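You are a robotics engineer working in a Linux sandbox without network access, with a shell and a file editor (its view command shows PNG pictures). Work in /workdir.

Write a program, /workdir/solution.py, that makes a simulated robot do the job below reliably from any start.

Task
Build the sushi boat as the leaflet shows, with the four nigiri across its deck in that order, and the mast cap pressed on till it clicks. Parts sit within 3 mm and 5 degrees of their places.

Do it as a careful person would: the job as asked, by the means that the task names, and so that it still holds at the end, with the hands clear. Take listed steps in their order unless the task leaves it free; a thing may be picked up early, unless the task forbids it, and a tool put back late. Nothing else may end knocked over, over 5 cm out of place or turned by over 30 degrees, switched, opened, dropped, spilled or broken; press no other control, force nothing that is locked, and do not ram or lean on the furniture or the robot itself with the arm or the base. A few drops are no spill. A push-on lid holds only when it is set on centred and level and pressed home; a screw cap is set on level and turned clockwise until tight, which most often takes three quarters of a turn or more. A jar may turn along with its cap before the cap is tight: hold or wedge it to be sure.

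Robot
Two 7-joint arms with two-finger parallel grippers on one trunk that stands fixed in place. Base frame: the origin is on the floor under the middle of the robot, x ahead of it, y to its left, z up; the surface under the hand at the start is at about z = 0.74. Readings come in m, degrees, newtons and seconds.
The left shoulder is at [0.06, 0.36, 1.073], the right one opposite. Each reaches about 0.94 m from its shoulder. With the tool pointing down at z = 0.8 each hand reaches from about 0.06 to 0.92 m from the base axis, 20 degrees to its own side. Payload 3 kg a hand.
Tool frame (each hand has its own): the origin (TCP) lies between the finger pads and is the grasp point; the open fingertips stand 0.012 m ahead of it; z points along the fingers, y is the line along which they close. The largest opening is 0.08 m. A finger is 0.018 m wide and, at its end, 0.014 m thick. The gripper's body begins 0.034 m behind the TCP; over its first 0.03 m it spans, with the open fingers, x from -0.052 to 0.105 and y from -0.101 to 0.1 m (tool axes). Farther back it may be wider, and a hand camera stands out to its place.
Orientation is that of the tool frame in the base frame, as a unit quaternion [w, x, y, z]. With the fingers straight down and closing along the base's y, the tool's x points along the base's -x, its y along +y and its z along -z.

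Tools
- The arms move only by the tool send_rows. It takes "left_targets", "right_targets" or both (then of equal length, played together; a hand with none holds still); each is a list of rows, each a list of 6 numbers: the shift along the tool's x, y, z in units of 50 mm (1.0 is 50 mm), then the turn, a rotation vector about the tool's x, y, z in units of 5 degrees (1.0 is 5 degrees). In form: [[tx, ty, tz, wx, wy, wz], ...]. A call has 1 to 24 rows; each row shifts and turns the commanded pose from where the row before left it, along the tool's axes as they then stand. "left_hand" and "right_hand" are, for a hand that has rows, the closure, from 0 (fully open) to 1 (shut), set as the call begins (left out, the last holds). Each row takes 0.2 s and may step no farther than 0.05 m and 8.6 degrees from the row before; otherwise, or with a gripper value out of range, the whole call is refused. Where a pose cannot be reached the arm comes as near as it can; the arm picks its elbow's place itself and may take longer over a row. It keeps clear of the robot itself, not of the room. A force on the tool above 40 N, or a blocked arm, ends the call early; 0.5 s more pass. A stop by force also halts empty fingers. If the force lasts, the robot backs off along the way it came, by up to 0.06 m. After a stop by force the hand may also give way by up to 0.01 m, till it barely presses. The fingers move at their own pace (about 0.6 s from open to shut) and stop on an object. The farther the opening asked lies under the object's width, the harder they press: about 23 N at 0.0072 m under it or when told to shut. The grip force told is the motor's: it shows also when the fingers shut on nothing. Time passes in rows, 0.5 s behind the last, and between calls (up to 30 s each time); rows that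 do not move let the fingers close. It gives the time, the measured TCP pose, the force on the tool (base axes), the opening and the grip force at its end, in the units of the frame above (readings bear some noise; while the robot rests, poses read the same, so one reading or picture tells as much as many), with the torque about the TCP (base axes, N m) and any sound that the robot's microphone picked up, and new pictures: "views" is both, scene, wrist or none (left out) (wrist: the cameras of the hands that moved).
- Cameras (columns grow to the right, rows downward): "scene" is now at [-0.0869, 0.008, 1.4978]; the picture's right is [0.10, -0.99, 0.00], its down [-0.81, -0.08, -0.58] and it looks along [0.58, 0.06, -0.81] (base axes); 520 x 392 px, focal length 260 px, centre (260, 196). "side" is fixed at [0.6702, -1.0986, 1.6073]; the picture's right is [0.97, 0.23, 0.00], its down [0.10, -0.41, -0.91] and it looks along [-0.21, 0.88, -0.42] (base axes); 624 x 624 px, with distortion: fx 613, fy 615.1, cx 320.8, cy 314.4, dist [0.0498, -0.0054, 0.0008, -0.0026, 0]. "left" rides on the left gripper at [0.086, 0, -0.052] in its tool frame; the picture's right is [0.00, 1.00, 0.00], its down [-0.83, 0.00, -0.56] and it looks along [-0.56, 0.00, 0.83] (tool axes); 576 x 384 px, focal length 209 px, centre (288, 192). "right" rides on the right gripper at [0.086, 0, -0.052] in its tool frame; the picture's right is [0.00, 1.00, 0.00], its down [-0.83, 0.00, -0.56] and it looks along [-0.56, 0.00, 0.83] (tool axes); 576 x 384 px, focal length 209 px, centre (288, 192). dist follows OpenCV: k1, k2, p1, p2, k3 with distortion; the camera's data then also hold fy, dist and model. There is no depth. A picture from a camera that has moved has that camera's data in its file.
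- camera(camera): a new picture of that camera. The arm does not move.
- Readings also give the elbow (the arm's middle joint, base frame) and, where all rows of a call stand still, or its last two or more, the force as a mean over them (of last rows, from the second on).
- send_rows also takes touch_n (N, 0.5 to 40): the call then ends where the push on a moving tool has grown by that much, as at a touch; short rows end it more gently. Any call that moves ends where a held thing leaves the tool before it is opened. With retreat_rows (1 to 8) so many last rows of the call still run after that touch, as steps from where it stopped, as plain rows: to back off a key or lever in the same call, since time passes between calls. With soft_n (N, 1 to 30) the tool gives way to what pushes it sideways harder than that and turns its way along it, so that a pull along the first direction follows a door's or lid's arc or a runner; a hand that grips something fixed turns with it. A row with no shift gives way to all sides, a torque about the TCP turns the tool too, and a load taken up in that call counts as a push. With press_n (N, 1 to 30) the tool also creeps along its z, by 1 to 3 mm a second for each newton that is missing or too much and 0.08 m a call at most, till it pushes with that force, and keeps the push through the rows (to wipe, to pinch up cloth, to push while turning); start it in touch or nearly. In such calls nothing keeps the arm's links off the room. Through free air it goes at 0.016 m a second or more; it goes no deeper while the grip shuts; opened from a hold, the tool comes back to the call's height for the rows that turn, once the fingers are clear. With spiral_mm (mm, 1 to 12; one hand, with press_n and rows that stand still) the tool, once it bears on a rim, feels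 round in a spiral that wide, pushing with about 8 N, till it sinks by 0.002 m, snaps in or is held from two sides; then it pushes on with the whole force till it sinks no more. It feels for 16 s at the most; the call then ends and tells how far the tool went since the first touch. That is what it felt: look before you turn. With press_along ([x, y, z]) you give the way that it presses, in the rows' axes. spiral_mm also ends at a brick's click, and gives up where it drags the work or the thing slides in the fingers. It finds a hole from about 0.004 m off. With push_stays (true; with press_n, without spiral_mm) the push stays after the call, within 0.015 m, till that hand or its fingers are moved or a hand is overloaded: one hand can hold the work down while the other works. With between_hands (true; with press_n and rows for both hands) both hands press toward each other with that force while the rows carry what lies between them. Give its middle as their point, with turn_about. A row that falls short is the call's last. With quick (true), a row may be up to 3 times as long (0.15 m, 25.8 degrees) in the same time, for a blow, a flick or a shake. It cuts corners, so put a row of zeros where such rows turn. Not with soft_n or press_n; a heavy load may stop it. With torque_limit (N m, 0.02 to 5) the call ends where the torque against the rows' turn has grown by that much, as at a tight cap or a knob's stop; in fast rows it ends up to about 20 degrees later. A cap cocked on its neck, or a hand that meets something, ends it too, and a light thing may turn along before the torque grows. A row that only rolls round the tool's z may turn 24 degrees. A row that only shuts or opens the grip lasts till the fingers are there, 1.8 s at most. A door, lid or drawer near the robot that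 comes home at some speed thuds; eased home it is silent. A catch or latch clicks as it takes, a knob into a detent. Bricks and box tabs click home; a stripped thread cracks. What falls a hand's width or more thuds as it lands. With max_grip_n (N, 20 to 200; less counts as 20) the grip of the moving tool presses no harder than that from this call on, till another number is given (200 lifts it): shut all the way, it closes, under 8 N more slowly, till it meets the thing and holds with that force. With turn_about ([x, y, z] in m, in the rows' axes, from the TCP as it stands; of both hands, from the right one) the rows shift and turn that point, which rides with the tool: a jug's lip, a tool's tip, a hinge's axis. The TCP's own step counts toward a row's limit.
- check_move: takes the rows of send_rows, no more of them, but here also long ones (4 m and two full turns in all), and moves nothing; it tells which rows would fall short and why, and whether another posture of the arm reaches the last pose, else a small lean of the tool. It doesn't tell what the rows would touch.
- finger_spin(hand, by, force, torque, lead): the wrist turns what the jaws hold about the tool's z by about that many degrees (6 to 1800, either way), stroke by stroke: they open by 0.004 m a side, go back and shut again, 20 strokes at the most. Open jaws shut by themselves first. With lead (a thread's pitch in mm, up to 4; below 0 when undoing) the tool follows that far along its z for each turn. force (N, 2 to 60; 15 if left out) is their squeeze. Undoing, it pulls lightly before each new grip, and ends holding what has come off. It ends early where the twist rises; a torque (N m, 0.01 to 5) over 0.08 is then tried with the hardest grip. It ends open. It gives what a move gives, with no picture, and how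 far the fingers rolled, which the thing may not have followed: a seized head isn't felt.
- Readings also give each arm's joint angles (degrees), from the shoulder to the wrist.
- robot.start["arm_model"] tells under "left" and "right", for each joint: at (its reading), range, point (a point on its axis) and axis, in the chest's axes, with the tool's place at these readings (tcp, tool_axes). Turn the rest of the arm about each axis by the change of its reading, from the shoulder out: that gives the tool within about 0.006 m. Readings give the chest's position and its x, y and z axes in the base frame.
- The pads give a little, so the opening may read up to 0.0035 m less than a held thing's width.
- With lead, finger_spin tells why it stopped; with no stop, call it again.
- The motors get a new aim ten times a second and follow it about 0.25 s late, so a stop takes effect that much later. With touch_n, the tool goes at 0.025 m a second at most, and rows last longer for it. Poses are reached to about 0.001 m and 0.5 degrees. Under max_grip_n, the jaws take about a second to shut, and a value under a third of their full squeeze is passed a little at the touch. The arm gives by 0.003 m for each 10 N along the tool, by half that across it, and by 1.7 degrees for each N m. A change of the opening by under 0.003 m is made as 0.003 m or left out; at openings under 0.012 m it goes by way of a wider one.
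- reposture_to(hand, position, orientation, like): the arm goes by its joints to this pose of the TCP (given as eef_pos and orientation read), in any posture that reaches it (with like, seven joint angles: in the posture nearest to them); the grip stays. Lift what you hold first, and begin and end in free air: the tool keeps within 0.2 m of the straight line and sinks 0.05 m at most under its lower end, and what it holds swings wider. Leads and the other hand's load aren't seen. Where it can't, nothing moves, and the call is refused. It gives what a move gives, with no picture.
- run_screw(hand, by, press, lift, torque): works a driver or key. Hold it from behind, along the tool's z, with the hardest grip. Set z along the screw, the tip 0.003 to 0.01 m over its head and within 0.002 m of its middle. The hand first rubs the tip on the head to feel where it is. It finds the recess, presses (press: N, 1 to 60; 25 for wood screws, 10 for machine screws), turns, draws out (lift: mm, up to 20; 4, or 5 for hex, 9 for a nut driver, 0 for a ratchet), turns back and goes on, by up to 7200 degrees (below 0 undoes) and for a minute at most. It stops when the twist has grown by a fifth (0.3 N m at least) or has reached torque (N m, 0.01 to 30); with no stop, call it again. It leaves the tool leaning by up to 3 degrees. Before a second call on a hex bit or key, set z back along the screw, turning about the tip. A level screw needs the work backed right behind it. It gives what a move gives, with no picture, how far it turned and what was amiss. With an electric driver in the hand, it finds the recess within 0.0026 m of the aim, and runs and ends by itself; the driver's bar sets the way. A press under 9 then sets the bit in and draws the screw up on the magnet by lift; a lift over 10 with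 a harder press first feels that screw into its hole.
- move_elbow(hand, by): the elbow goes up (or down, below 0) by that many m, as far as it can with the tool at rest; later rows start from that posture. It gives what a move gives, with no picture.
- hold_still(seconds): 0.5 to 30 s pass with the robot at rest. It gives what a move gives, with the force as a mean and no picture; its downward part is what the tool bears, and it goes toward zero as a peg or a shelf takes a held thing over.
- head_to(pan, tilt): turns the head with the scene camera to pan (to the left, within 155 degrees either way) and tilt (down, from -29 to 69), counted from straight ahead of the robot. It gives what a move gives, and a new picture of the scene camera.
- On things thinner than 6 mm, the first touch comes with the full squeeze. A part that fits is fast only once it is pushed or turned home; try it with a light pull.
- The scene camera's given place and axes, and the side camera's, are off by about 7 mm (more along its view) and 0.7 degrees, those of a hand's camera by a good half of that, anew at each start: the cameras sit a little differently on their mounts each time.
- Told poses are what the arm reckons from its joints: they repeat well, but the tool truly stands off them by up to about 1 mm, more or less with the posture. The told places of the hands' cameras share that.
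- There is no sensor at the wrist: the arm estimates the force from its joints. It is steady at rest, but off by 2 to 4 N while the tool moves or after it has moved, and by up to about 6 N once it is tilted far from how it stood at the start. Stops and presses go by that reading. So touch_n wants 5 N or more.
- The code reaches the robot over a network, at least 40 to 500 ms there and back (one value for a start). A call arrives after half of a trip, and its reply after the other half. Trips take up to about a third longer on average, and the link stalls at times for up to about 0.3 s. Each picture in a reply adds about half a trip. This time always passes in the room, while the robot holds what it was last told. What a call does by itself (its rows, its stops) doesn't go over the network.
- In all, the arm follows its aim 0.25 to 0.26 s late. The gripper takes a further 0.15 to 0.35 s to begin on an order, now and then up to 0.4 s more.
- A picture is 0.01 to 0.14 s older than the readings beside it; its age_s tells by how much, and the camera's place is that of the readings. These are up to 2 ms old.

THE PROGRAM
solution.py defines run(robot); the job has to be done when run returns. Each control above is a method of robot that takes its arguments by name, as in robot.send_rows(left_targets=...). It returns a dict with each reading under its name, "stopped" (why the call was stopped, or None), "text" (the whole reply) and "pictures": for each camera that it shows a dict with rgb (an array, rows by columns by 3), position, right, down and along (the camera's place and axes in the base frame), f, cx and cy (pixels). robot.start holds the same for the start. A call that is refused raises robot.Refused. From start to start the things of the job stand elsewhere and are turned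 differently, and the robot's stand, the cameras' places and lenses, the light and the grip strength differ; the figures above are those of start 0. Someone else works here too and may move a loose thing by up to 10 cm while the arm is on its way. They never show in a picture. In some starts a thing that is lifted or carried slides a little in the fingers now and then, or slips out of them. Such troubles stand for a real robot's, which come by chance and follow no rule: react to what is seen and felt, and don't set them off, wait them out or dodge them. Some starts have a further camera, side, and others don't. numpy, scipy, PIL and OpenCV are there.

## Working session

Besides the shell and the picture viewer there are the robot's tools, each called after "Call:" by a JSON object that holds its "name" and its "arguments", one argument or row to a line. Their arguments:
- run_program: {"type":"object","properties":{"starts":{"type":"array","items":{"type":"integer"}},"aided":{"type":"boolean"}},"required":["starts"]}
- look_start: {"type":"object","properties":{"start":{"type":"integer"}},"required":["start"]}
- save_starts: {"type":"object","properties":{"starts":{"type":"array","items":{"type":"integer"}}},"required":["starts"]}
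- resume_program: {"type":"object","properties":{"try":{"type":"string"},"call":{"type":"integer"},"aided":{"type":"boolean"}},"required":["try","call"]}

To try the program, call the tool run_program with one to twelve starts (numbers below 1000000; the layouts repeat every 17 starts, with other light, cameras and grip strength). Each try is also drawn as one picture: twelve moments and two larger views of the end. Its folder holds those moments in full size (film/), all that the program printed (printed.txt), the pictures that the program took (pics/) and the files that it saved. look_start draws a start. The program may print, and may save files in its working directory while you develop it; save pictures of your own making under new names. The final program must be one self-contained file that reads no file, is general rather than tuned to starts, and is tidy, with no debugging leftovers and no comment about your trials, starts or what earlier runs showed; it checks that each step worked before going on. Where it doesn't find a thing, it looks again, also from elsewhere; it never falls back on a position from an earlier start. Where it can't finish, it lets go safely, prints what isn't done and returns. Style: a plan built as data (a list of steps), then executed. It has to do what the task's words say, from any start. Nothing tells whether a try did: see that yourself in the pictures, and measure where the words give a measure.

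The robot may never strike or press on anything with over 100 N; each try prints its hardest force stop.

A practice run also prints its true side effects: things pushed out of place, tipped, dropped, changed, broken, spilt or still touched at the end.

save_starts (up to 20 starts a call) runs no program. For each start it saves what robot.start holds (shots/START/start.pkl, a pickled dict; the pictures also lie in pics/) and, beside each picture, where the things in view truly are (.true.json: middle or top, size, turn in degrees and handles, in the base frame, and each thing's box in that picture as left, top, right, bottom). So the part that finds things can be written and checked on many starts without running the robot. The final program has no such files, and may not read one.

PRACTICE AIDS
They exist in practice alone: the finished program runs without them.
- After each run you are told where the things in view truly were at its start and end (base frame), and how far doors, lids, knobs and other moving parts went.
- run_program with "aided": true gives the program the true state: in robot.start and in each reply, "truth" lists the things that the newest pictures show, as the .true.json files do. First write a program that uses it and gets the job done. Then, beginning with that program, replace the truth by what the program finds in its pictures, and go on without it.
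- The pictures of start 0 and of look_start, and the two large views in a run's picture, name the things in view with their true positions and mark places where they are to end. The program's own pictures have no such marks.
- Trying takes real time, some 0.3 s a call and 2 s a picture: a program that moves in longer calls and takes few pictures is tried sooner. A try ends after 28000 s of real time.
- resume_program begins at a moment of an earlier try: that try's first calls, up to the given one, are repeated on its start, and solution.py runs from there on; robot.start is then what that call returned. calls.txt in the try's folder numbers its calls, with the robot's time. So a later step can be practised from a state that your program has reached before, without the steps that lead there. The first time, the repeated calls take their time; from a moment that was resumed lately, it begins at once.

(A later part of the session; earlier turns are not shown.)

```bash
cd /workdir && wc src/*.py && cat src/a_base.py src/b_shape.py src/c_edges.py src/c_hues.py
```

```text
  100   346  2800 src/a_base.py
  172  1002  8281 src/b_shape.py
   71   440  3646 src/c_edges.py
   46   277  2152 src/c_hues.py
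   83   548  4482 src/d_chain.py
  111   800  5680 src/e_parts.py
  101   559  4600 src/f_view.py
  136   855  6911 src/g_fit.py
  174  1172 10124 src/h_find.py
  206  1053  9998 src/j_arm.py
   74   460  3517 src/k_kit.py
   54   248  2337 src/l_scene.py
  100   635  4965 src/m_plan.py
  410  2095 19368 src/n_job.py
 1838 10490 88861 total
"""Builds the sushi boat with two arms, guided by the cameras on the hands.

Each part is a small solid model. Colour proposes where a part may lie, and fitting the model's edges
to the pictures gives its pose. Grips and paths are chosen by trying them against all the models.
"""
import itertools
from collections import Counter
from collections.abc import Callable
from contextlib import suppress
from dataclasses import dataclass, field, replace
from functools import cached_property, lru_cache
from operator import attrgetter, itemgetter

import cv2
import numpy as np
from scipy.linalg import block_diag
from scipy.ndimage import gaussian_filter1d
from scipy.spatial import ConvexHull, cKDTree
from scipy.spatial.transform import Rotation

MM = 0.001
DEG = np.pi / 180
TABLE = 0.74
UP = np.array([0.0, 0.0, 1.0])


class Setback(Exception):
    """A step cannot go on as planned."""


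# ---------------------------------------------------------------- poses (4 x 4 matrices)

def shift(x=0.0, y=0.0, z=0.0):
    pose = np.eye(4)
    pose[:3, 3] = x, y, z
    return pose


def turn(axis, degrees):
    pose = np.eye(4)
    pose[:3, :3] = Rotation.from_euler(axis, degrees, degrees=True).as_matrix()
    return pose


def from_axes(position, axes):
    pose = shift(*position)
    pose[:3, :3] = Rotation.from_matrix(np.array(axes).T).as_matrix()
    return pose


def from_vector(vector):
    """The pose given by a shift and a rotation vector."""
    pose = shift(*vector[:3])
    pose[:3, :3] = Rotation.from_rotvec(vector[3:]).as_matrix()
    return pose


def to_vector(pose):
    return np.r_[pose[:3, 3], Rotation.from_matrix(pose[:3, :3]).as_rotvec()]


def inverse(pose):
    result = np.eye(4)
    result[:3, :3] = pose[:3, :3].T
    result[:3, 3] = -pose[:3, :3].T @ pose[:3, 3]
    return result


def apply(pose, points):
    return np.asarray(points) @ pose[:3, :3].T + pose[:3, 3]


def apart(first, second):
    """Distance (m) and angle (degrees) between two poses."""
    vector = to_vector(inverse(first) @ second)
    return np.linalg.norm(vector[:3]), np.linalg.norm(vector[3:]) / DEG


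def line(start, end, stride, swing):
    """Poses from start to end, both included, in steps of at most stride (m) and swing (degrees)."""
    distance, angle = apart(start, end)
    count = int(np.ceil(max(distance / stride, angle / swing, 1)))
    vector = to_vector(inverse(start) @ end)
    return [start @ from_vector(vector * k / count) for k in range(count + 1)]


def raised(pose, height):
    return shift(z=height) @ pose


def tilt_of(pose):
    return np.arccos(np.clip(pose[2, 2], -1, 1)) / DEG


def unit(vectors):
    vectors = np.asarray(vectors, float)
    return vectors / np.maximum(np.linalg.norm(vectors, axis=-1, keepdims=True), 1e-12)


POINT_DOWN = turn('y', 180)


# ---------------------------------------------------------------- shapes (unions of convex solids, sizes in mm)

class Solid:
    """A convex solid. A smooth one shows only its outline, one that isn't drawn shows no edges at all."""

    def __init__(self, corners, colour=None, smooth=False, drawn=True):
        self.corners = np.array(corners, float) * MM
        self.colour, self.smooth, self.drawn = colour, smooth, drawn
        self.hull = ConvexHull(self.corners)
        first = np.unique(np.round(self.hull.equations * [1, 1, 1, 100], 4), axis=0, return_index=True)[1]
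        self.planes = self.hull.equations[first]
        self.middle = (self.corners.min(axis=0) + self.corners.max(axis=0)) / 2
        self.radius = np.linalg.norm(self.corners - self.middle, axis=1).max()

    def edges(self):
        """The ends of each edge and the normals of the faces on its two sides."""
        normals = self.hull.equations[:, :3]
        for face, neighbours in enumerate(self.hull.neighbors):
            for k, other in enumerate(neighbours):
                if self.drawn and other > face and normals[face] @ normals[other] < 0.9995:
                    yield *self.corners[np.delete(self.hull.simplices[face], k)], normals[face], normals[other]

    def surface(self, spacing):
        """Points all over the faces, each followed by its normal."""
        rows = []
        for triangle, plane in zip(self.corners[self.hull.simplices], self.hull.equations):
            count = int(np.linalg.norm(triangle - np.roll(triangle, 1, axis=0), axis=1).max() / spacing * 1.5) + 1
            i, j = np.nonzero(np.add.outer(np.arange(count + 1), np.arange(count + 1)) <= count)
            points = np.c_[i, j, count - i - j] / count @ triangle
            rows.append(np.c_[points, np.tile(plane[:3], (len(points), 1))])
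        rows = np.vstack(rows)
        return rows[np.unique(np.round(rows * np.repeat([1 / spacing, 1], 3)), axis=0, return_index=True)[1]]

    def hides(self, points, eye):
        """Which of the lines from the points to the eye pass through the solid."""
        hidden = np.zeros(len(points), bool)
        near = passes_near(points, eye, self.middle, self.radius)
        if near.any():
            start = points[near] @ self.planes[:, :3].T + self.planes[:, 3] + 0.05 * MM
            end = self.planes[:, :3] @ eye + self.planes[:, 3]
            crossing = start / np.where(np.abs(start - end) < 1e-12, 1e-12, start - end)
            enter = np.where(start > end, crossing, 0).max(axis=1, initial=0)
            leave = np.where(start <= end, crossing, 1).min(axis=1, initial=1)
            hidden[near] = (enter < leave) & ~((start > 0) & (end > 0)).any(axis=1)
        return hidden


def passes_near(points, eye, middle, radius):
    offset = middle - eye
    return offset @ offset - (unit(points - eye) @ offset) ** 2 < radius ** 2


def ring(half_x, half_y, z, x=0.0, y=0.0):
    return [(x + i * half_x, y + j * half_y, z) for i, j in ((1, 1), (-1, 1), (-1, -1), (1, -1))]


def block(half_x, half_y, bottom, top, x=0.0, y=0.0):
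    return ring(half_x, half_y, bottom, x, y) + ring(half_x, half_y, top, x, y)


def prism(outline, *heights):
    return [(x, y, z) for x, y in outline for z in heights]


def lathe(profile, x=0.0, y=0.0):
    angles = np.arange(16) * np.pi / 8
    return [(x + r * np.cos(a), y + r * np.sin(a), z) for r, z in profile for a in angles]


def mirrored(half):
    return half + [(x, -y) for x, y in half[::-1]]


def loop(points):
    return list(zip(points, points[1:] + points[:1]))


class Edges:
    """Points along the edges of a shape, with their directions."""

    def __init__(self, shape):
        edges = [(*edge, solid.smooth) for solid in shape.solids for edge in solid.edges()]
        edges += [(np.array(start) * MM, np.array(end) * MM, UP, UP, False) for start, end in shape.lines]
        rows = []
        for number, (start, end, left, right, smooth) in enumerate(edges):
            count = max(1, int(np.linalg.norm(end - start) / (shape.spacing / 2)))
            for fraction in (np.arange(count) + 0.5) / count:
                rows.append([*(start + fraction * (end - start)), *unit(end - start), *left, *right,
                             smooth and left @ right > 0.6, left is right, number])
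        rows = np.array(rows)
        rows = rows[(rows[:, 13] > 0) | self.exposed(shape, rows[:, :3], rows[:, 3:6], rows[:, 6:9])]
        self.points, self.tangents, self.left, self.right = (rows[:, k:k + 3] for k in (0, 3, 6, 9))
        self.rounded, self.painted, self.numbers = rows[:, 12] > 0, rows[:, 13] > 0, rows[:, 14]

    @staticmethod
    def exposed(shape, points, tangents, normals):
        """False where an edge of one solid is buried in another or flush with it."""
        angles = (np.arange(48)[:, None] + 0.5) * np.pi / 24
        circle = normals[:, None] * np.cos(angles) + np.cross(tangents, normals)[:, None] * np.sin(angles)
        filled = (shape.depth(points[:, None] + 0.2 * MM * circle) < 1e-9).sum(axis=1)
        return (filled != 24) & (filled < 44)

    def facing(self, eye):
        """Which of the points can show as an edge from the eye."""
        rays = eye - self.points
        left, right = (self.left * rays).sum(axis=1) > 0, (self.right * rays).sum(axis=1) > 0
        return np.where(self.rounded, left != right, left | right | self.painted)


class Skin:
    """Points on the surface of a shape, with their normals and colours."""

    def __init__(self, shape):
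        parts = [solid.surface(shape.spacing) for solid in shape.solids]
        rows = np.vstack(parts)
        colours = np.repeat([solid.colour or '' for solid in shape.solids], [len(part) for part in parts])
        outside = shape.depth(rows[:, :3] + 0.3 * MM * rows[:, 3:]) > 0
        self.points, self.normals, self.colours = rows[outside, :3], rows[outside, 3:], colours[outside]


class Shape:
    def __init__(self, solids, lines=(), spacing=3.0):
        self.solids, self.lines, self.spacing = solids, lines, spacing * MM
        self.corners = np.vstack([solid.corners for solid in solids])
        self.low, self.high = self.corners.min(axis=0), self.corners.max(axis=0)
        self.middle = (self.low + self.high) / 2
        self.radius = np.linalg.norm(self.corners - self.middle, axis=1).max()
        self.planes = np.vstack([solid.planes for solid in solids])
        self.starts = np.cumsum([0] + [len(solid.planes) for solid in solids[:-1]])

    @cached_property
    def edges(self):
        return Edges(self)

    @cached_property
    def skin(self):
        return Skin(self)

    @cached_property
    def probes(self):
        """Indices of a few hundred points of the skin whose colours stand out from the table."""
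        index = np.flatnonzero(~np.isin(self.skin.colours, ['', 'walnut', 'cloth']))
        return np.random.default_rng(0).permutation(index)[:240]

    def depth(self, points):
        """How far points are outside the shape (a lower bound), negative inside."""
        heights = points @ self.planes[:, :3].T + self.planes[:, 3]
        return np.maximum.reduceat(heights, self.starts, axis=-1).min(axis=-1)

    def contains(self, points, margin):
        inside = ((points > self.low - margin) & (points < self.high + margin)).all(axis=-1)
        batches = np.array_split(points[inside], inside.sum() // 5000 + 1)
        inside[inside] = np.concatenate([self.depth(batch) < margin for batch in batches])
        return inside

    def hides(self, points, eye):
        hidden = np.zeros(len(points), bool)
        near = passes_near(points, eye, self.middle, self.radius)
        if near.any():
            hidden[near] = np.any([solid.hides(points[near], eye) for solid in self.solids], axis=0)
        return hidden

    def lowest(self, pose):
        return apply(pose, self.corners)[:, 2].min()

    def clearance(self, pose, obstacles, limit=0.03):
        """The distance, up to the limit, from the shape at this pose to the table and to a cloud of points."""
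        local = apply(inverse(pose), obstacles)
        near = local[((local > self.low - limit) & (local < self.high + limit)).all(axis=1)]
        return min(self.depth(near).min() if len(near) else limit, self.lowest(pose) - TABLE + MM, limit)


# ---------------------------------------------------------------- fitting edges to pictures

def sample(image, pixels):
    """The image at sub-pixel places (an array whose last axis is column, row)."""
    flat = pixels.reshape(-1, 2).astype(np.float32)
    padded = np.vstack([flat, np.zeros((-len(flat) % 1000 + 1000, 2), np.float32)]).reshape(-1, 1000, 2)
    values = cv2.remap(image, padded[..., 0], padded[..., 1], cv2.INTER_LINEAR, borderMode=cv2.BORDER_REPLICATE)
    return values.reshape(-1, *image.shape[2:])[:len(flat)].reshape(*pixels.shape[:-1], *image.shape[2:])


class Lens:
    def __init__(self, picture):
        self.focal = picture['f']
        self.centre = np.array([picture['cx'], picture['cy']]) - 0.5
        self.size = np.array(picture['rgb'].shape[1::-1])

    def project(self, points):
        """Pixels of points that are given in the camera's frame."""
        return self.centre + self.focal * points[..., :2] / np.maximum(points[..., 2:], 1e-3)

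    def covers(self, points, border=4):
        pixels = self.project(points)
        return (points[..., 2] > 0.02) & ((pixels > border) & (pixels < self.size - 1 - border)).all(axis=-1)


def edge_normals(points, tangents, lens):
    pixels = lens.project(points)
    along = unit(lens.project(points + 1e-4 * tangents) - pixels)
    return pixels, np.c_[-along[:, 1], along[:, 0]]


def crowded(pixels, normals, numbers):
    """Which edge points have another edge running so close by that the two blur together."""
    result = np.zeros(len(pixels), bool)
    first, second = cKDTree(pixels).query_pairs(4.0, output_type='ndarray').T
    across = np.abs(((pixels[first] - pixels[second]) * normals[first]).sum(axis=1))
    close = ((numbers[first] != numbers[second]) & (across > 0.35) & (across < 2.6)
             & (np.abs((normals[first] * normals[second]).sum(axis=1)) > 0.9))
    result[first[close]] = result[second[close]] = True
    return result


def contrasts(image, pixels, normals, reach, span):
    """The step in colour along each normal, at every half pixel within reach. Lines narrower than span don't count."""
    extra = int(np.clip(round(span - 1.5), 0, 6))
    offsets = np.arange(-2 * reach - 1.5 - extra, 2 * reach + 1.6 + extra) / 2
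    along = np.c_[normals[:, 1], -normals[:, 0]]
    places = pixels[:, None] + offsets[:, None] * normals[:, None]
    profile = sum(sample(image, places + aside * along[:, None]) for aside in (-1.2, 0, 1.2)) / 3
    wide = profile[:, 3 + 2 * extra:] - profile[:, :-3 - 2 * extra]
    narrow = (profile[:, 3:] - profile[:, :-3])[:, extra:extra + wide.shape[1]]
    return np.sqrt(np.clip(np.einsum('ijk,ijk->ij', narrow, wide), 0, 2 * np.einsum('ijk,ijk->ij', narrow, narrow)))


def likeliest_edges(profiles, reach):
    """For each profile of contrast: the offset to the likeliest edge, and its contrast."""
    offsets = np.arange(-reach, reach + 0.1, 0.5)
    before, middle, after = profiles[:, :-2], profiles[:, 1:-1], profiles[:, 2:]
    peaks = np.where((middle >= before) & (middle > after), middle, 0)
    best = np.arange(len(peaks)), (peaks * np.exp(-0.5 * (offsets / (0.7 * reach)) ** 2)).argmax(axis=1)
    bend = np.minimum(before[best] - 2 * middle[best] + after[best], -1e-9)
    fine = np.clip(0.25 * (before[best] - after[best]) / bend, -0.25, 0.25)
    return offsets[best[1]] + fine, peaks[best]


def pixel_slopes(points, normals, lens):
    """How far an edge moves across itself (pixels) per shift of its points in the camera's frame."""
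    sideways = (normals * points[:, :2]).sum(axis=1) / points[:, 2]
    return np.c_[normals, -sideways] * lens.focal / points[:, 2:]


# ---------------------------------------------------------------- colours

PALETTE = {
    'table': '231812 3d2b24 503930 55423e 664c42 725b57 6f656c 8f828e',
    'walnut': '221109 342628 543a30 6e5855 9b92a1',
    'pine': '77634a 9f886f bba994 c3ab8b e0c8ac dfcfc1 f8e6cc',
    'oak': '412413 7d5b41 9d765d a98b7f c6aeb2',
    'green': '5d6a3f 60753b 78904e 819878 8ea663 a6bdaa',
    'blue': '101220 29283e 1b2c59 343f6a 2c4a8c 7d91cc',
    'red': '5b110e 76322e 9a2521 a93b3c 9f5f6d dcb6d4',
    'tuna': '801922 782b2e a72733 bb384b b65465 b77e91',
    'prawn': '8d5450 b17674 d8786f de9898 e9b3ba f1cdd9',
    'omelette': '826828 c2a026 c0a347 eecf41 fcec73 ebde99',
    'mackerel': '4d5c75 637494 748bb2 889abb 98b1da bbd2f4',
    'rice': '7a7a83 98989e aeb2c3 c8c8cc eef1f8',
    'cloth': '882423 999398 b4b0b8 ccc9d2 eef1f8',
    'paper': '64646c 7a6d58 969aaa b2b2be ccd1e4 eef1f8',
    'slate': '303440 3f4659 484a57 545d73 78829f',
    'brass': '361c09 462803 6b4817 977845 a07c24 e8cc70 fff6dc',
}


def tone(rgb):
    """Colours as points in a space in which one unit is about what a material varies by."""
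    logs = np.log(rgb + 16.0)
    chroma = logs[:, :2] - logs[:, 1:]
    size = np.linalg.norm(chroma, axis=1, keepdims=True) / 0.4 + 1e-6
    chroma = chroma * np.arcsinh(size) / size
    return np.c_[chroma @ [1, 1] / 0.12, chroma @ [1, -1] / 0.07, logs.mean(axis=1) / 0.17]


@lru_cache(maxsize=None)
def likelihoods(material):
    """How well each of 64 x 64 x 64 colours suits the material."""
    swatches = tone(np.array([list(bytes.fromhex(code)) for code in PALETTE[material].split()]))
    colours = tone(np.indices((64, 64, 64)).reshape(3, -1).T * 4 + 2)
    return np.mean([(1 + ((colours - swatch) ** 2).sum(axis=1) / 6) ** -4.5 for swatch in swatches], axis=0)


@lru_cache(maxsize=None)
def odds(material, instead):
    """How far each colour speaks for the material (up to 1) or against it (down to -1)."""
    rivals = likelihoods(instead) + 0.04 * sum(likelihoods(other) for other in PALETTE if other != material)
    return np.clip(np.log(likelihoods(material) / (rivals + 3e-4)) / 2, -1, 1).astype(np.float32)
```

```bash
cd /workdir && cat src/e_parts.py src/f_view.py src/g_fit.py src/h_find.py
```

```text
# ---------------------------------------------------------------- the models

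HULL_TOP = 52
SOCKET, PEG, PIN_X, PIN_Y = 160, -148, 75, 61.6


def hull_shape():
    """The origin is the middle of the recess, level with the top; x points to the bow."""
    side = [(-180, 50), (-140, 64.2), (-90, 73.2), (0, 76.3), (90, 73.2), (150, 58.3), (210, 34.4), (260, 5.3)]
    flank = [(-105, 48), (-105, 70.5), *side[2:5], (105, 69.5), (105, 48)]
    slabs = [mirrored(side[:2] + flank[1:2]), mirrored(flank[5:6] + side[5:]), flank, [(x, -y) for x, y in flank]]
    solids = [Solid(prism(slab, -12, 0), 'pine', drawn=False) for slab in slabs]
    solids += [Solid(prism(mirrored(side), -14, -12), 'pine', drawn=False),
               Solid(prism(mirrored(side), -HULL_TOP, -14), 'walnut', drawn=False),
               Solid(block(10, 10, 0, 8, PEG) + ring(8, 8, 10, PEG), 'pine'),
               Solid(block(16, 16, 0, 14, SOCKET), 'walnut'),
               Solid([(x, y, z) for x, z in ((216, 0), (247, 0), (272, 28), (258, 35)) for y in (-6, 6)], drawn=False)]
    solids += [Solid(lathe([(2.9, 0), (2.9, 8.8), (1.9, 10)], x, y), smooth=True)
               for x in (-PIN_X, PIN_X) for y in (-PIN_Y, PIN_Y)]
    lines = (loop(prism(mirrored(side), 0)) + loop(ring(105, 48, 0)) + loop(ring(105, 48, -12))
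             + loop(ring(6.2, 6.2, 14, SOCKET)))
    return Shape(solids, lines, spacing=5)


def deck_shape():
    solids = [Solid(block(104.3, 47.2, 2, 12), 'green'), Solid(block(102.3, 45.2, 0, 2), 'green', drawn=False)]
    solids += [Solid(block(3.9, 35, 13, 28, x), 'walnut') for x in (-100.3, 100.3)]
    return Shape(solids, spacing=4)


def railing_shape():
    return Shape([Solid(block(87, 6, 17, 25), 'red'), Solid(block(83.8, 6, 0, 17), 'red')], spacing=4)


def cabin_shape():
    return Shape([Solid(block(22, 22, 0, 38), 'pine'), Solid(block(8, 8, 38, 44) + ring(6, 6, 46), 'pine')])


def roof_shape():
    return Shape([Solid(block(27, 27, 0, 10) + ring(4, 4, 26), 'blue'),
                  Solid(lathe([(3.2, 26), (3.2, 28), (0.5, 33)]), 'brass', smooth=True)])


def nigiri_shape(colour):
    """An arch of topping along y on a rounded block of rice."""
    top = [(29.8 * u, 25.5 - 6.5 * u * u) for u in np.linspace(-1, 1, 7)]
    under = [(29.8 * u, 19.4 - 5.9 * u * u) for u in np.linspace(-1, 1, 7)]
    solids = [Solid([(x, y, z) for x in (-13, 13) for y, z in top[k:k + 2] + under[k:k + 2]], colour, drawn=False)
              for k in range(6)]
    solids.append(Solid(ring(9, 20.2, 0) + block(11.7, 20.2, 3, 20) + block(9, 23, 3, 20), 'rice', smooth=True))
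    if colour == 'omelette':
        solids.append(Solid(block(13.5, 5, 18, 26) + ring(11.3, 5, 2), 'walnut', drawn=False))
    lines = [edge for x in (-13, 13) for edge in loop([(x, y, z) for y, z in top + under[::-1]])]
    lines += [((-13, y, z), (13, y, z)) for y, z in (top[0], top[-1], under[0], under[-1])]
    return Shape(solids, lines)


def mast_shape():
    return Shape([Solid(ring(4, 4, 0) + block(6, 6, 2.5, 75), 'walnut'), Solid(block(8.9, 8.9, 75, 80), 'walnut'),
                  Solid(block(4, 4, 80, 167) + ring(3, 3, 171), 'walnut'),
                  Solid(lathe([(3.05, 171), (3.05, 179.7), (1.75, 181)]), 'brass', smooth=True)])


def sail_shape():
    solids = [Solid(block(46, 7, z, z + 8.3), 'walnut') for z in (0, 77.7)]
    solids += [Solid(block(42, 6.8, 8.3, 21), 'blue'), Solid(block(42, 6.8, 21, 77.7), 'cloth')]
    solids += [Solid(block(8, 0.2, 54.5, 70.5, 27 * side, 6.8 * side), 'red', drawn=False) for side in (-1, 1)]
    return Shape(solids, loop(ring(4.4, 4.4, 86)))


def cap_shape():
    knob = [(7.5, 11), (9.2, 14), (9.4, 17), (8.2, 20), (5.1, 23.5), (0.5, 27)]
    return Shape([Solid(lathe([(8, 0), (8, 11)]), 'brass', smooth=True), Solid(lathe(knob), 'brass', smooth=True)],
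                 spacing=2)


def stand_shape():
    return Shape([Solid(block(50.5, 62, 0, 26), 'oak'), Solid(block(4, 4, 26, 50, -8, 45), drawn=False)], spacing=5)


def slate_shape():
    return Shape([Solid(block(115, 45, 0, 12), 'slate')], spacing=5)


def leaflet_shape():
    """A board that leans back along y, with its prop behind it."""
    face = [(-210, -96.5, 2), (210, -96.5, 2), (210, 96.5, 267), (-210, 96.5, 267)]
    back = [(x, y + 2, z - 2) for x, y, z in face]
    prop = back + [(x, 98.5, 0) for x in (-210, 210)]
    return Shape([Solid(face + back, 'paper', drawn=False), Solid(prop, drawn=False)], loop(face), spacing=10)


@lru_cache(maxsize=None)
def hand_shape(opening, margin, whole=True):
    """The gripper in its tool frame, grown by the margin except at the pads."""
    solids = [Solid(ring(19 + margin, 101 + margin, margin - 34) + ring(25 + margin, 103 + margin, -104)
                    + ring(32 + margin, 25, -90))]
    if whole:
        camera = [(94 + margin, margin - 50), (106 + margin, -68), (88, -84), (30, -102), (30, margin - 87)]
        solids += [Solid([(x, side * (12 + margin), z) for x, z in camera for side in (-1, 1)]),
                   Solid(block(11 + margin, 16 + margin, -80, margin - 44, x=-41)),
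                   Solid(block(44 + margin, 67 + margin, -140, -104, y=23)),
                   Solid(block(44 + margin, 44 + margin, -190, -104))]
    sections = [[(9, 0, 13.2, 12.3 + margin / 2 * whole), (9, 0, 14.7, -7)], [(10, 6, 14.7, -7), (11, 6, 22.6, -19), (11, 3, 26, -34)]]
    for side, section in itertools.product((-1, 1), sections):
        solids.append(Solid([(i * (half + margin / 2), side * (opening / 2 + y), z)
                             for half, inner, outer, z in section for i in (-1, 1)
                             for y in (inner, outer + margin / 2)]))
    return Shape(solids)


# ---------------------------------------------------------------- pictures

@dataclass(eq=False)
class Thing:
    """Its pose is in the base frame or, while it is held, in the frame of the tool."""
    name: str
    shape: Shape
    pose: np.ndarray = None
    held: bool = False
    folds: int = 1      # it is the same after so many equal turns about z
    rests: tuple = ()   # the ways it can lie; none for a thing that is never tilted
    grips: tuple = ()
    soft: bool = False
    sharpness: float = 0.33  # the least share of its edges that show in a picture
    misses: Counter = field(default_factory=Counter)  # how often an arm has failed with a grip

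    @property
    def middle(self):
        return apply(self.pose, self.shape.middle)

    @property
    def pivot(self):
        return np.zeros(3) if self.held else self.middle

    @cached_property
    def spins(self):
        return np.array([turn('z', 360 * k / self.folds) for k in range(self.folds)])

    def at(self, pose):
        return replace(self, pose=pose)


class Camera:
    """A hand's camera: where it is said to sit on the tool, and where it has been found to sit."""

    def __init__(self, lens, nominal):
        self.lens, self.nominal, self.mount = lens, nominal, nominal

    def viewpoint(self, target, distance, bearing, elevation):
        """The tool's pose that makes the camera look at the target from this direction (degrees)."""
        tool = turn('z', bearing) @ turn('y', elevation - 56) @ POINT_DOWN
        camera = tool @ self.mount
        return shift(*(target - distance * camera[:3, 2] - camera[:3, 3])) @ tool


class View:
    def __init__(self, camera, rgb, tool, opening):
        self.camera, self.lens, self.rgb, self.tool = camera, camera.lens, rgb, tool
        self.image = rgb.astype(np.float32) / 255
        self.hand = Thing('hand', hand_shape(round(opening / MM) - 1, 3, whole=False), shift(z=MM), held=True)

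    @property
    def pose(self):
        return self.tool @ self.camera.mount

    def frame(self, thing):
        """What takes the frame that the thing's pose is given in to the camera's frame."""
        return inverse(self.camera.mount if thing.held else self.pose)

    def unhidden(self, points, others):
        """Which of these points in the camera's frame are in the picture, with nothing before them."""
        seen = self.lens.covers(points)
        for other in [self.hand, *others]:
            back = inverse(self.frame(other) @ other.pose)
            seen[seen] = ~other.shape.hides(apply(back, points[seen]), back[:3, 3])
        return seen

    def edges_of(self, thing, scene):
        """Indices of the thing's edge points that show here."""
        pose, edges = self.frame(thing) @ thing.pose, thing.shape.edges
        index = np.flatnonzero(edges.facing(inverse(pose)[:3, 3]))
        others = [other for other in scene if other.name != thing.name]
        return index[self.unhidden(apply(pose, edges.points[index]), [thing, *others])]

    def outline(self, thing, solid):
        """The pixels that a solid of a thing covers, as a polygon."""
        corners = apply(self.frame(thing) @ thing.pose, solid.corners)
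        ahead, behind = corners[corners[:, 2] > 0.01], corners[corners[:, 2] <= 0.01]
        cuts = [a + (b - a) * (a[2] - 0.01) / (a[2] - b[2]) for a in ahead for b in behind]
        pixels = self.lens.project(np.vstack([ahead, *cuts])) if len(ahead) else [(-9, -9)]
        return cv2.convexHull(np.round(pixels).astype(np.int32))

    def evidence(self, materials, scene):
        """How far each pixel speaks for each material; known things account for the pixels that they cover."""
        coarse = self.rgb.astype(np.int32) // 4
        codes = (coarse[..., 0] * 64 + coarse[..., 1]) * 64 + coarse[..., 2]
        maps = np.array([odds(material, 'table')[codes] for material in materials])
        covers = {}
        for thing in [self.hand, *scene]:
            for solid in thing.shape.solids:
                cover = covers.setdefault(solid.colour, np.zeros(codes.shape, np.uint8))
                cv2.fillConvexPoly(cover, self.outline(thing, solid), 1)
        for colour, cover in covers.items():
            inside = np.nonzero(cv2.dilate(cover, np.ones((3, 3), np.uint8)))
            for material, layer in zip(materials, maps):
                beyond = 2 * odds(material, colour)[codes[inside]] - 1 if colour else 0
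                layer[inside] = np.maximum(np.minimum(layer[inside], beyond), -1 if colour == 'slate' else 0)
        maps[:, [0, -1]] = maps[:, :, [0, -1]] = 0
        return maps


# ---------------------------------------------------------------- fitting poses
# The rows of a slack are the ways in which a pose may be off: in mm along, then in degrees about, the axes of its frame.

FIT_UNITS = np.repeat([MM, DEG], 3)
FREE = np.diag([5, 5, 4, 8, 8, 8])
LEVEL = np.diag([8, 8, 0.5, 0.2, 0.2, 8])
FLAT = np.diag([8, 8, 0.002, 0.002, 0.002, 8])
UPRIGHT = np.diag([2, 2, 0.3, 0.02, 0.02, 3])
SEATED = np.diag([2, 2, 2, 1, 1, 3])
IN_SOCKET = np.diag([1, 1, 0.3, 0.3, 0.3, 0.02])
JUST_GRIPPED = np.diag([0.1, 0.5, 0.03, 0.03, 0.03, 0.1])
STEADY = np.diag([0.2] * 6)
MOUNT_SLACK = np.diag([3, 3, 7, 0.3, 0.3, 0.3])


def stiffness_of(*slacks):
    return block_diag(*(np.linalg.inv(slack.T @ slack) for slack in slacks))


def nudged(thing, step):
    """The thing's pose after a shift and a turn about its pivot."""
    return shift(*thing.pivot) @ from_vector(step * FIT_UNITS) @ shift(*-thing.pivot) @ thing.pose


class Trace:
    """Edge points of a thing in a picture, and how fast they move across their edges with its pose or the camera's."""

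    def __init__(self, thing, view, index):
        frame, edges = view.frame(thing), thing.shape.edges
        pose = frame @ thing.pose
        points = apply(pose, edges.points[index])
        self.view, self.numbers = view, edges.numbers[index]
        self.span = 3 * MM * view.lens.focal / np.median(points[:, 2])
        self.pixels, self.normals = edge_normals(points, edges.tangents[index] @ pose[:3, :3].T, view.lens)
        slopes = pixel_slopes(points, self.normals, view.lens)
        twists = np.cross(points - apply(frame, thing.pivot), slopes)
        self.by_thing = np.c_[slopes @ frame[:3, :3], twists @ frame[:3, :3]] * FIT_UNITS
        self.by_camera = -np.c_[slopes, np.cross(points, slopes)] * FIT_UNITS

    def contrasts(self, reach):
        return contrasts(self.view.image, self.pixels, self.normals, reach, self.span)

    def match(self, reach):
        """Offsets to the edges in the picture, and how far each can be trusted."""
        offsets, contrast = likeliest_edges(self.contrasts(reach + 0.5), reach)
        weights = np.minimum(1, contrast / max(0.12, 0.05 * reach)) ** 2 / (1 + (offsets / (0.3 * reach)) ** 2) ** 2
        return offsets, weights * np.where(crowded(self.pixels, self.normals, self.numbers), 0.1, 1)


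def traces(thing, views, scene):
    shown = [(view, view.edges_of(thing, scene)) for view in views]
    return [Trace(thing, view, index) for view, index in shown if len(index) > 3]


def scan(thing, slack, views, scene, reach=24):
    """Moves a thing to where, within its slack, its edges meet the most contrast."""
    found, random = traces(thing, views, scene), np.random.default_rng(0)
    if not found:
        return
    keep = random.permutation(sum(len(trace.pixels) for trace in found))[:800]
    slopes = np.vstack([trace.by_thing for trace in found])[keep]
    profiles = np.vstack([trace.contrasts(reach) for trace in found])[keep]
    profiles = profiles / (profiles + 0.15)
    profiles[:, [0, -1]] = profiles.mean()
    steps, stiffness = np.zeros((1, 6)), stiffness_of(slack)
    for scale, blur in ((1, 3), (0.5, 2.5), (0.3, 2), (0.2, 1.5), (0.1, 1), (0.05, 1)):
        steps = np.vstack([steps, random.choice(steps, 1200) + random.normal(size=(1200, len(slack))) @ slack * scale])
        places = np.clip(np.rint(2 * (steps @ slopes.T + reach)), 0, 4 * reach).astype(int)
        scores = gaussian_filter1d(profiles, blur, axis=1)[np.arange(len(keep)), places].mean(axis=1)
        steps = steps[np.argsort(0.002 * (steps @ stiffness * steps).sum(axis=1) - scores)[:20]]
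    thing.pose = nudged(thing, steps[0])


def adjust(slacks, views, scene, reaches=(3, 3, 2, 2, 1.5, 1.5), cameras=()):
    """Moves things, each with its slack, and cameras on their mounts, till the edges fall on those in the pictures."""
    movers = [*slacks, *cameras]
    stiffness = stiffness_of(*slacks.values(), *[MOUNT_SLACK] * len(cameras))
    moved = np.zeros((len(movers), 6))
    for number, reach in enumerate(reaches):
        if number % 4 == 0:
            shown = {(thing, view): view.edges_of(thing, scene) for thing in slacks for view in views}
        matrix, pull = stiffness.copy(), -stiffness @ moved.ravel()
        for (thing, view), index in shown.items():
            if len(index) > 3:
                trace = Trace(thing, view, index)
                offsets, weights = trace.match(reach)
                slopes = np.zeros((len(index), len(movers), 6))
                slopes[:, movers.index(thing)] = trace.by_thing
                if view.camera in cameras:
                    slopes[:, movers.index(view.camera)] = trace.by_camera
                slopes = slopes.reshape(len(index), -1)
                matrix += slopes.T @ (slopes * weights[:, None])
                pull += slopes.T @ (weights * offsets)
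        steps = np.linalg.solve(matrix, pull).reshape(-1, 6)
        moved += steps
        for mover, step in zip(movers, steps):
            if mover in slacks:
                mover.pose = nudged(mover, step)
            else:
                mover.mount = mover.mount @ from_vector(step * FIT_UNITS)


def edge_support(thing, views, scene):
    """The share of the thing's edge points in view that lie on an edge of the picture."""
    hits = [trace.match(3)[1] > 0.08 for trace in traces(thing, views, scene)]
    return np.concatenate(hits).mean() if hits else 0


def fit(thing, slack, views, scene):
    """Fits a thing to the edges in the pictures and gives the support that it finds there."""
    scan(thing, slack, views, scene)
    adjust({thing: slack}, views, scene)
    return edge_support(thing, views, scene)


def track(thing, slack, views, scene):
    """Like fit, but keeps to the edges nearest to the thing's pose unless others bear it out clearly better."""
    near, far = thing.at(thing.pose), thing.at(thing.pose)
    adjust({near: slack}, views, scene)
    supports = edge_support(near, views, scene), fit(far, slack, views, scene)
    support, thing.pose = (supports[1], far.pose) if supports[1] > supports[0] + 0.1 else (supports[0], near.pose)
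    return support


def pose_in_hand(thing, view, scene, downs):
    """Where a held thing is now: as before, or clearly slid along one of the downs or swung between the pads."""
    steady = thing.at(thing.pose)
    adjust({steady: STEADY}, [view], scene)
    best = max(edge_support(steady, [view], scene) / 0.65, thing.sharpness), thing.pose
    slack = np.vstack([STEADY, np.pad(3 * downs, ((0, 0), (0, 3))), np.diag([0, 0, 0, 0.5, 8 if thing.soft else 0.3, 0])])
    for down, slide, swing in itertools.product(downs, (0, 5, 10), (0, -20, 20) if thing.soft else (0,)):
        trial = thing.at(shift(*down * slide * MM) @ turn('y', swing) @ thing.pose)
        best = max(best, (fit(trial, slack, [view], scene), trial.pose), key=itemgetter(0))
    return best[1]


# ---------------------------------------------------------------- finding things

WORK_AREA = np.array([(0.22, -0.7), (0.86, 0.7)])
LEVELS = TABLE + np.array([0, 12, 26, HULL_TOP - 12, HULL_TOP]) * MM
merit_of = itemgetter(1)


class Search:
    """Tries poses of a thing, within a radius of a point, against the colours in some pictures."""

    def __init__(self, thing, views, scene, near, radius):
        self.thing, self.shape, self.views, self.scene = thing, thing.shape, views, scene
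        self.near, self.radius = near, radius
        self.random = np.random.default_rng(0)
        skin, probes = self.shape.skin, self.shape.probes
        self.points, self.normals = skin.points[probes], skin.normals[probes]
        materials, self.layers = np.unique(skin.colours[probes], return_inverse=True)
        self.maps = [view.evidence(materials, scene) for view in views]

    def scores(self, poses):
        """For each pose: the evidence for it, and the most that these pictures could give."""
        total, most = np.zeros((2, len(poses)))
        points, normals = self.points.T.astype(np.float32), self.normals.T.astype(np.float32)
        for view, maps in zip(self.views, self.maps):
            local = view.frame(self.thing) @ poses
            middles = self.middles(local)
            near = view.lens.covers(middles + [0, 0, 2 * self.shape.radius], 0)
            local = local[near].astype(np.float32)
            x, y, z = (local[:, :3, :3] @ points + local[:, :3, 3:]).transpose(1, 0, 2)
            scale = np.float32(view.lens.focal) / np.maximum(z, 0.01)
            columns, rows = (np.clip(value * scale + np.float32(centre + 0.5), 0, int(size - 1)).astype(np.int32)
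                             for value, centre, size in zip((x, y), view.lens.centre, view.lens.size))
            facing = -((local[:, None, :3, 3] @ local[:, :3, :3])[:, 0] @ normals + (points * normals).sum(axis=0))
            weights, values = np.maximum(facing, 0), maps[self.layers, rows, columns]
            share = 1 / np.linalg.norm(middles[near], axis=1) / len(self.layers)
            total[near] += share * (weights * (values + 0.2 * (values != 0))).sum(axis=1)
            most[near] += share * (weights * (values != 0)).sum(axis=1)
        return total, most

    def middles(self, poses):
        return poses[:, :3, :3] @ self.shape.middle + poses[:, :3, 3]

    def possible(self, poses):
        """Those of the poses that are in the work area and not inside another thing."""
        middles = self.middles(poses)
        free = ((middles[:, :2] > WORK_AREA[0]) & (middles[:, :2] < WORK_AREA[1] + self.shape.radius / 2)).all(axis=1)
        free &= np.linalg.norm((middles - self.near)[:, :2], axis=1) < self.radius
        points = self.points[:15] @ poses[:, :3, :3].transpose(0, 2, 1) + poses[:, None, :3, 3]
        for other in self.scene:
            back = inverse(other.pose)
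            free &= ~other.shape.contains(apply(back, middles), 3 * MM)
            free[free] = other.shape.contains(apply(back, points[free]), -3 * MM).sum(axis=1) < 4
        return poses[free]

    def guesses(self, layer, lifts, lean, count):
        """Poses that put some point of one material on the line of sight through a pixel of its colour."""
        rays, chances = [], []
        for view, maps in zip(self.views, self.maps):
            labels = cv2.connectedComponents((cv2.blur(maps[layer], (3, 3)) > 0.3).astype(np.uint8))[1]
            rows, columns = np.nonzero(labels)
            chances.append(np.minimum(1, (100 / np.bincount(labels.ravel())[labels[rows, columns]]) ** 0.5))
            sights = np.c_[(np.c_[columns, rows] - view.lens.centre) / view.lens.focal, np.ones(len(rows))]
            rays.append(np.c_[np.tile(view.pose[:3, 3], (len(rows), 1)), sights @ view.pose[:3, :3].T])
        rays, chances = np.vstack(rays), np.concatenate(chances)
        if not len(rays):
            return np.zeros((0, 4, 4))
        rays = self.random.choice(rays, 8 * count, p=chances / chances.sum())
        resting = [raised(rest, TABLE + lift * MM - self.shape.lowest(rest))
                   for rest in self.thing.rests or [np.eye(4)] for lift in lifts]
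        poses = self.random.choice(resting, len(rays))
        spins = Rotation.from_rotvec(np.outer(self.random.uniform(0, 2 * np.pi, len(rays)), UP))
        leans = Rotation.from_rotvec(self.random.normal(size=(len(rays), 3)) * lean * DEG)
        poses[:, :3, :3] = (spins * leans).as_matrix() @ poses[:, :3, :3]
        points = self.random.choice(self.points[self.layers == layer], len(rays))
        points = (poses[:, :3, :3] @ points[..., None])[..., 0] + poses[:, :3, 3]
        reach = (points[:, 2] - rays[:, 2]) / np.minimum(rays[:, 5], -0.01)
        poses[:, :3, 3] += rays[:, :3] + reach[:, None] * rays[:, 3:] - points
        return self.possible(poses)[:count]

    def varied(self, poses, steps):
        """The poses, each shifted and turned about the shape's middle by its step."""
        result = poses.copy()
        result[:, :3, :3] = Rotation.from_rotvec(steps[:, 3:]).as_matrix() @ poses[:, :3, :3]
        result[:, :3, 3] += self.middles(poses) + steps[:, :3] - self.middles(result)
        return result

    def climb(self, poses, slack, rounds, brood=32):
        """Moves each pose, again and again, to the mean of the best among others near it."""
        spread = np.tile(slack * FIT_UNITS, (len(poses), 1))
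        for _ in range(rounds):
            steps = self.random.normal(size=(len(poses), brood, 6)) * spread[:, None]
            scores = self.scores(self.varied(np.repeat(poses, brood, axis=0), steps.reshape(-1, 6)))[0]
            best = np.take_along_axis(steps, np.argsort(-scores.reshape(-1, brood, 1), axis=1)[:, :6], axis=1)
            poses = self.varied(poses, best.mean(axis=1))
            spread = 0.55 * spread + 0.42 * np.sqrt((best ** 2).mean(axis=1))
        return poses

    def distinct(self, poses, count, distance, angle):
        """The best of the poses, without those that are near a better one."""
        poses, chosen = poses[np.argsort(-self.scores(poses)[0])], []
        while len(poses) and len(chosen) < count:
            chosen.append(poses[0])
            twins = (poses[0] @ self.thing.spins)[:, :3, :3].reshape(-1, 9)
            cosines = ((poses[:, :3, :3].reshape(-1, 9) @ twins.T).max(axis=1) - 1) / 2
            distances = np.linalg.norm(self.middles(poses) - self.middles(poses[:1]), axis=1)
            poses = poses[(distances > distance) | (cosines < np.cos(angle * DEG))]
        return np.reshape(chosen, (-1, 4, 4))

    def alternatives(self, pose):
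        """Poses that are easily mistaken for this one: slid along the thing's length, or turned end for end."""
        offsets = np.linspace(-0.5, 0.5, 41) * self.shape.radius
        offset = offsets[self.scores(pose @ np.array([shift(x) for x in offsets]))[0].argmax()]
        poses = [pose @ shift(offset)] if abs(offset) > 8 * MM else []
        if self.thing.folds == 1:
            poses.append(pose @ turn('z', 180))
        if self.thing.folds > 4:
            poses.append(self.varied(pose[None], np.array([[0, 0, 0, 0, 0, np.pi]]))[0])
        return poses

    def candidates(self, lifts, effort, lean):
        radius = self.shape.radius
        step = max(4, radius / MM / 12)
        slack = np.array([step, step, 3, 8, 8, 15] if self.thing.rests else [step, step, 0, 0, 0, 8])
        counts = 10 * effort * np.bincount(self.layers)
        poses = np.vstack([self.guesses(layer, lifts, lean, count) for layer, count in enumerate(counts)])
        poses = self.distinct(poses, 24 * effort, radius / 2, 30)
        for rounds, count, scale in ((5, 6 * effort, 1), (14, 4 * effort, 0.6)):
            if len(poses):
                poses = self.distinct(self.possible(self.climb(poses, slack * scale, rounds)), count, radius / 4, 20)
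        return list(poses)

    def judge(self, pose):
        """The pose fitted to the edges, and how well colours and edges bear it out (0 if they don't)."""
        trial = self.thing.at(pose)
        support = fit_resting(trial, self.views, self.scene)
        (total,), (most,) = self.scores(trial.pose[None])
        DBG.append((trial.name, trial.pose, total, most, support))
        return trial.pose, total * support ** 2 * (most > 0.15 and total > 0.15 * most and support > trial.sharpness)


def levelled(thing):
    """The thing's pose set flat on the surface that it seems to rest on."""
    ups = np.vstack([(rest @ thing.spins)[:, 2, :3] for rest in thing.rests or [np.eye(4)]]) @ thing.pose[:3, :3].T
    up = ups[ups[:, 2].argmax()]
    axis = np.cross(up, UP)
    pose = nudged(thing, np.r_[0, 0, 0, unit(axis) * np.arctan2(np.linalg.norm(axis), up[2]) / DEG])
    lifts = LEVELS - thing.shape.lowest(pose)
    return raised(pose, lifts[np.abs(lifts).argmin()])


def fit_resting(thing, views, scene):
    """Fits a thing to the edges in the pictures, as lying flat unless it clearly leans; gives the support."""
    flat, leaning = thing.at(levelled(thing)), thing.at(thing.pose)
    support, thing.pose = fit(flat, LEVEL, views, scene), flat.pose
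    other = 0.92 * fit(leaning, FREE, views, scene) if thing.rests else 0
    distance, angle = apart(leaning.pose, levelled(leaning))
    if other > support + 0.15 or (other > support and (angle > 6 or distance > 4 * MM)):
        support, thing.pose = other, leaning.pose
    return support


def find(thing, views, scene, lifts, near, radius):
    """The pose at which both the colours and the edges show the thing, or None; lifts are heights (mm) to try."""
    search = Search(thing, views, scene, near, radius)
    for effort, lean in ((2, 0), (6, 0), (6, 30))[:3 if thing.rests else 2]:
        poses = search.candidates(lifts, effort, lean) + ([] if thing.pose is None else [thing.pose])
        best = max(map(search.judge, poses), key=merit_of, default=(None, 0))
        if merit_of(best):
            for _ in range(2):
                best = max([best, *map(search.judge, search.alternatives(best[0]))], key=merit_of)
            return best[0]
    return None
```

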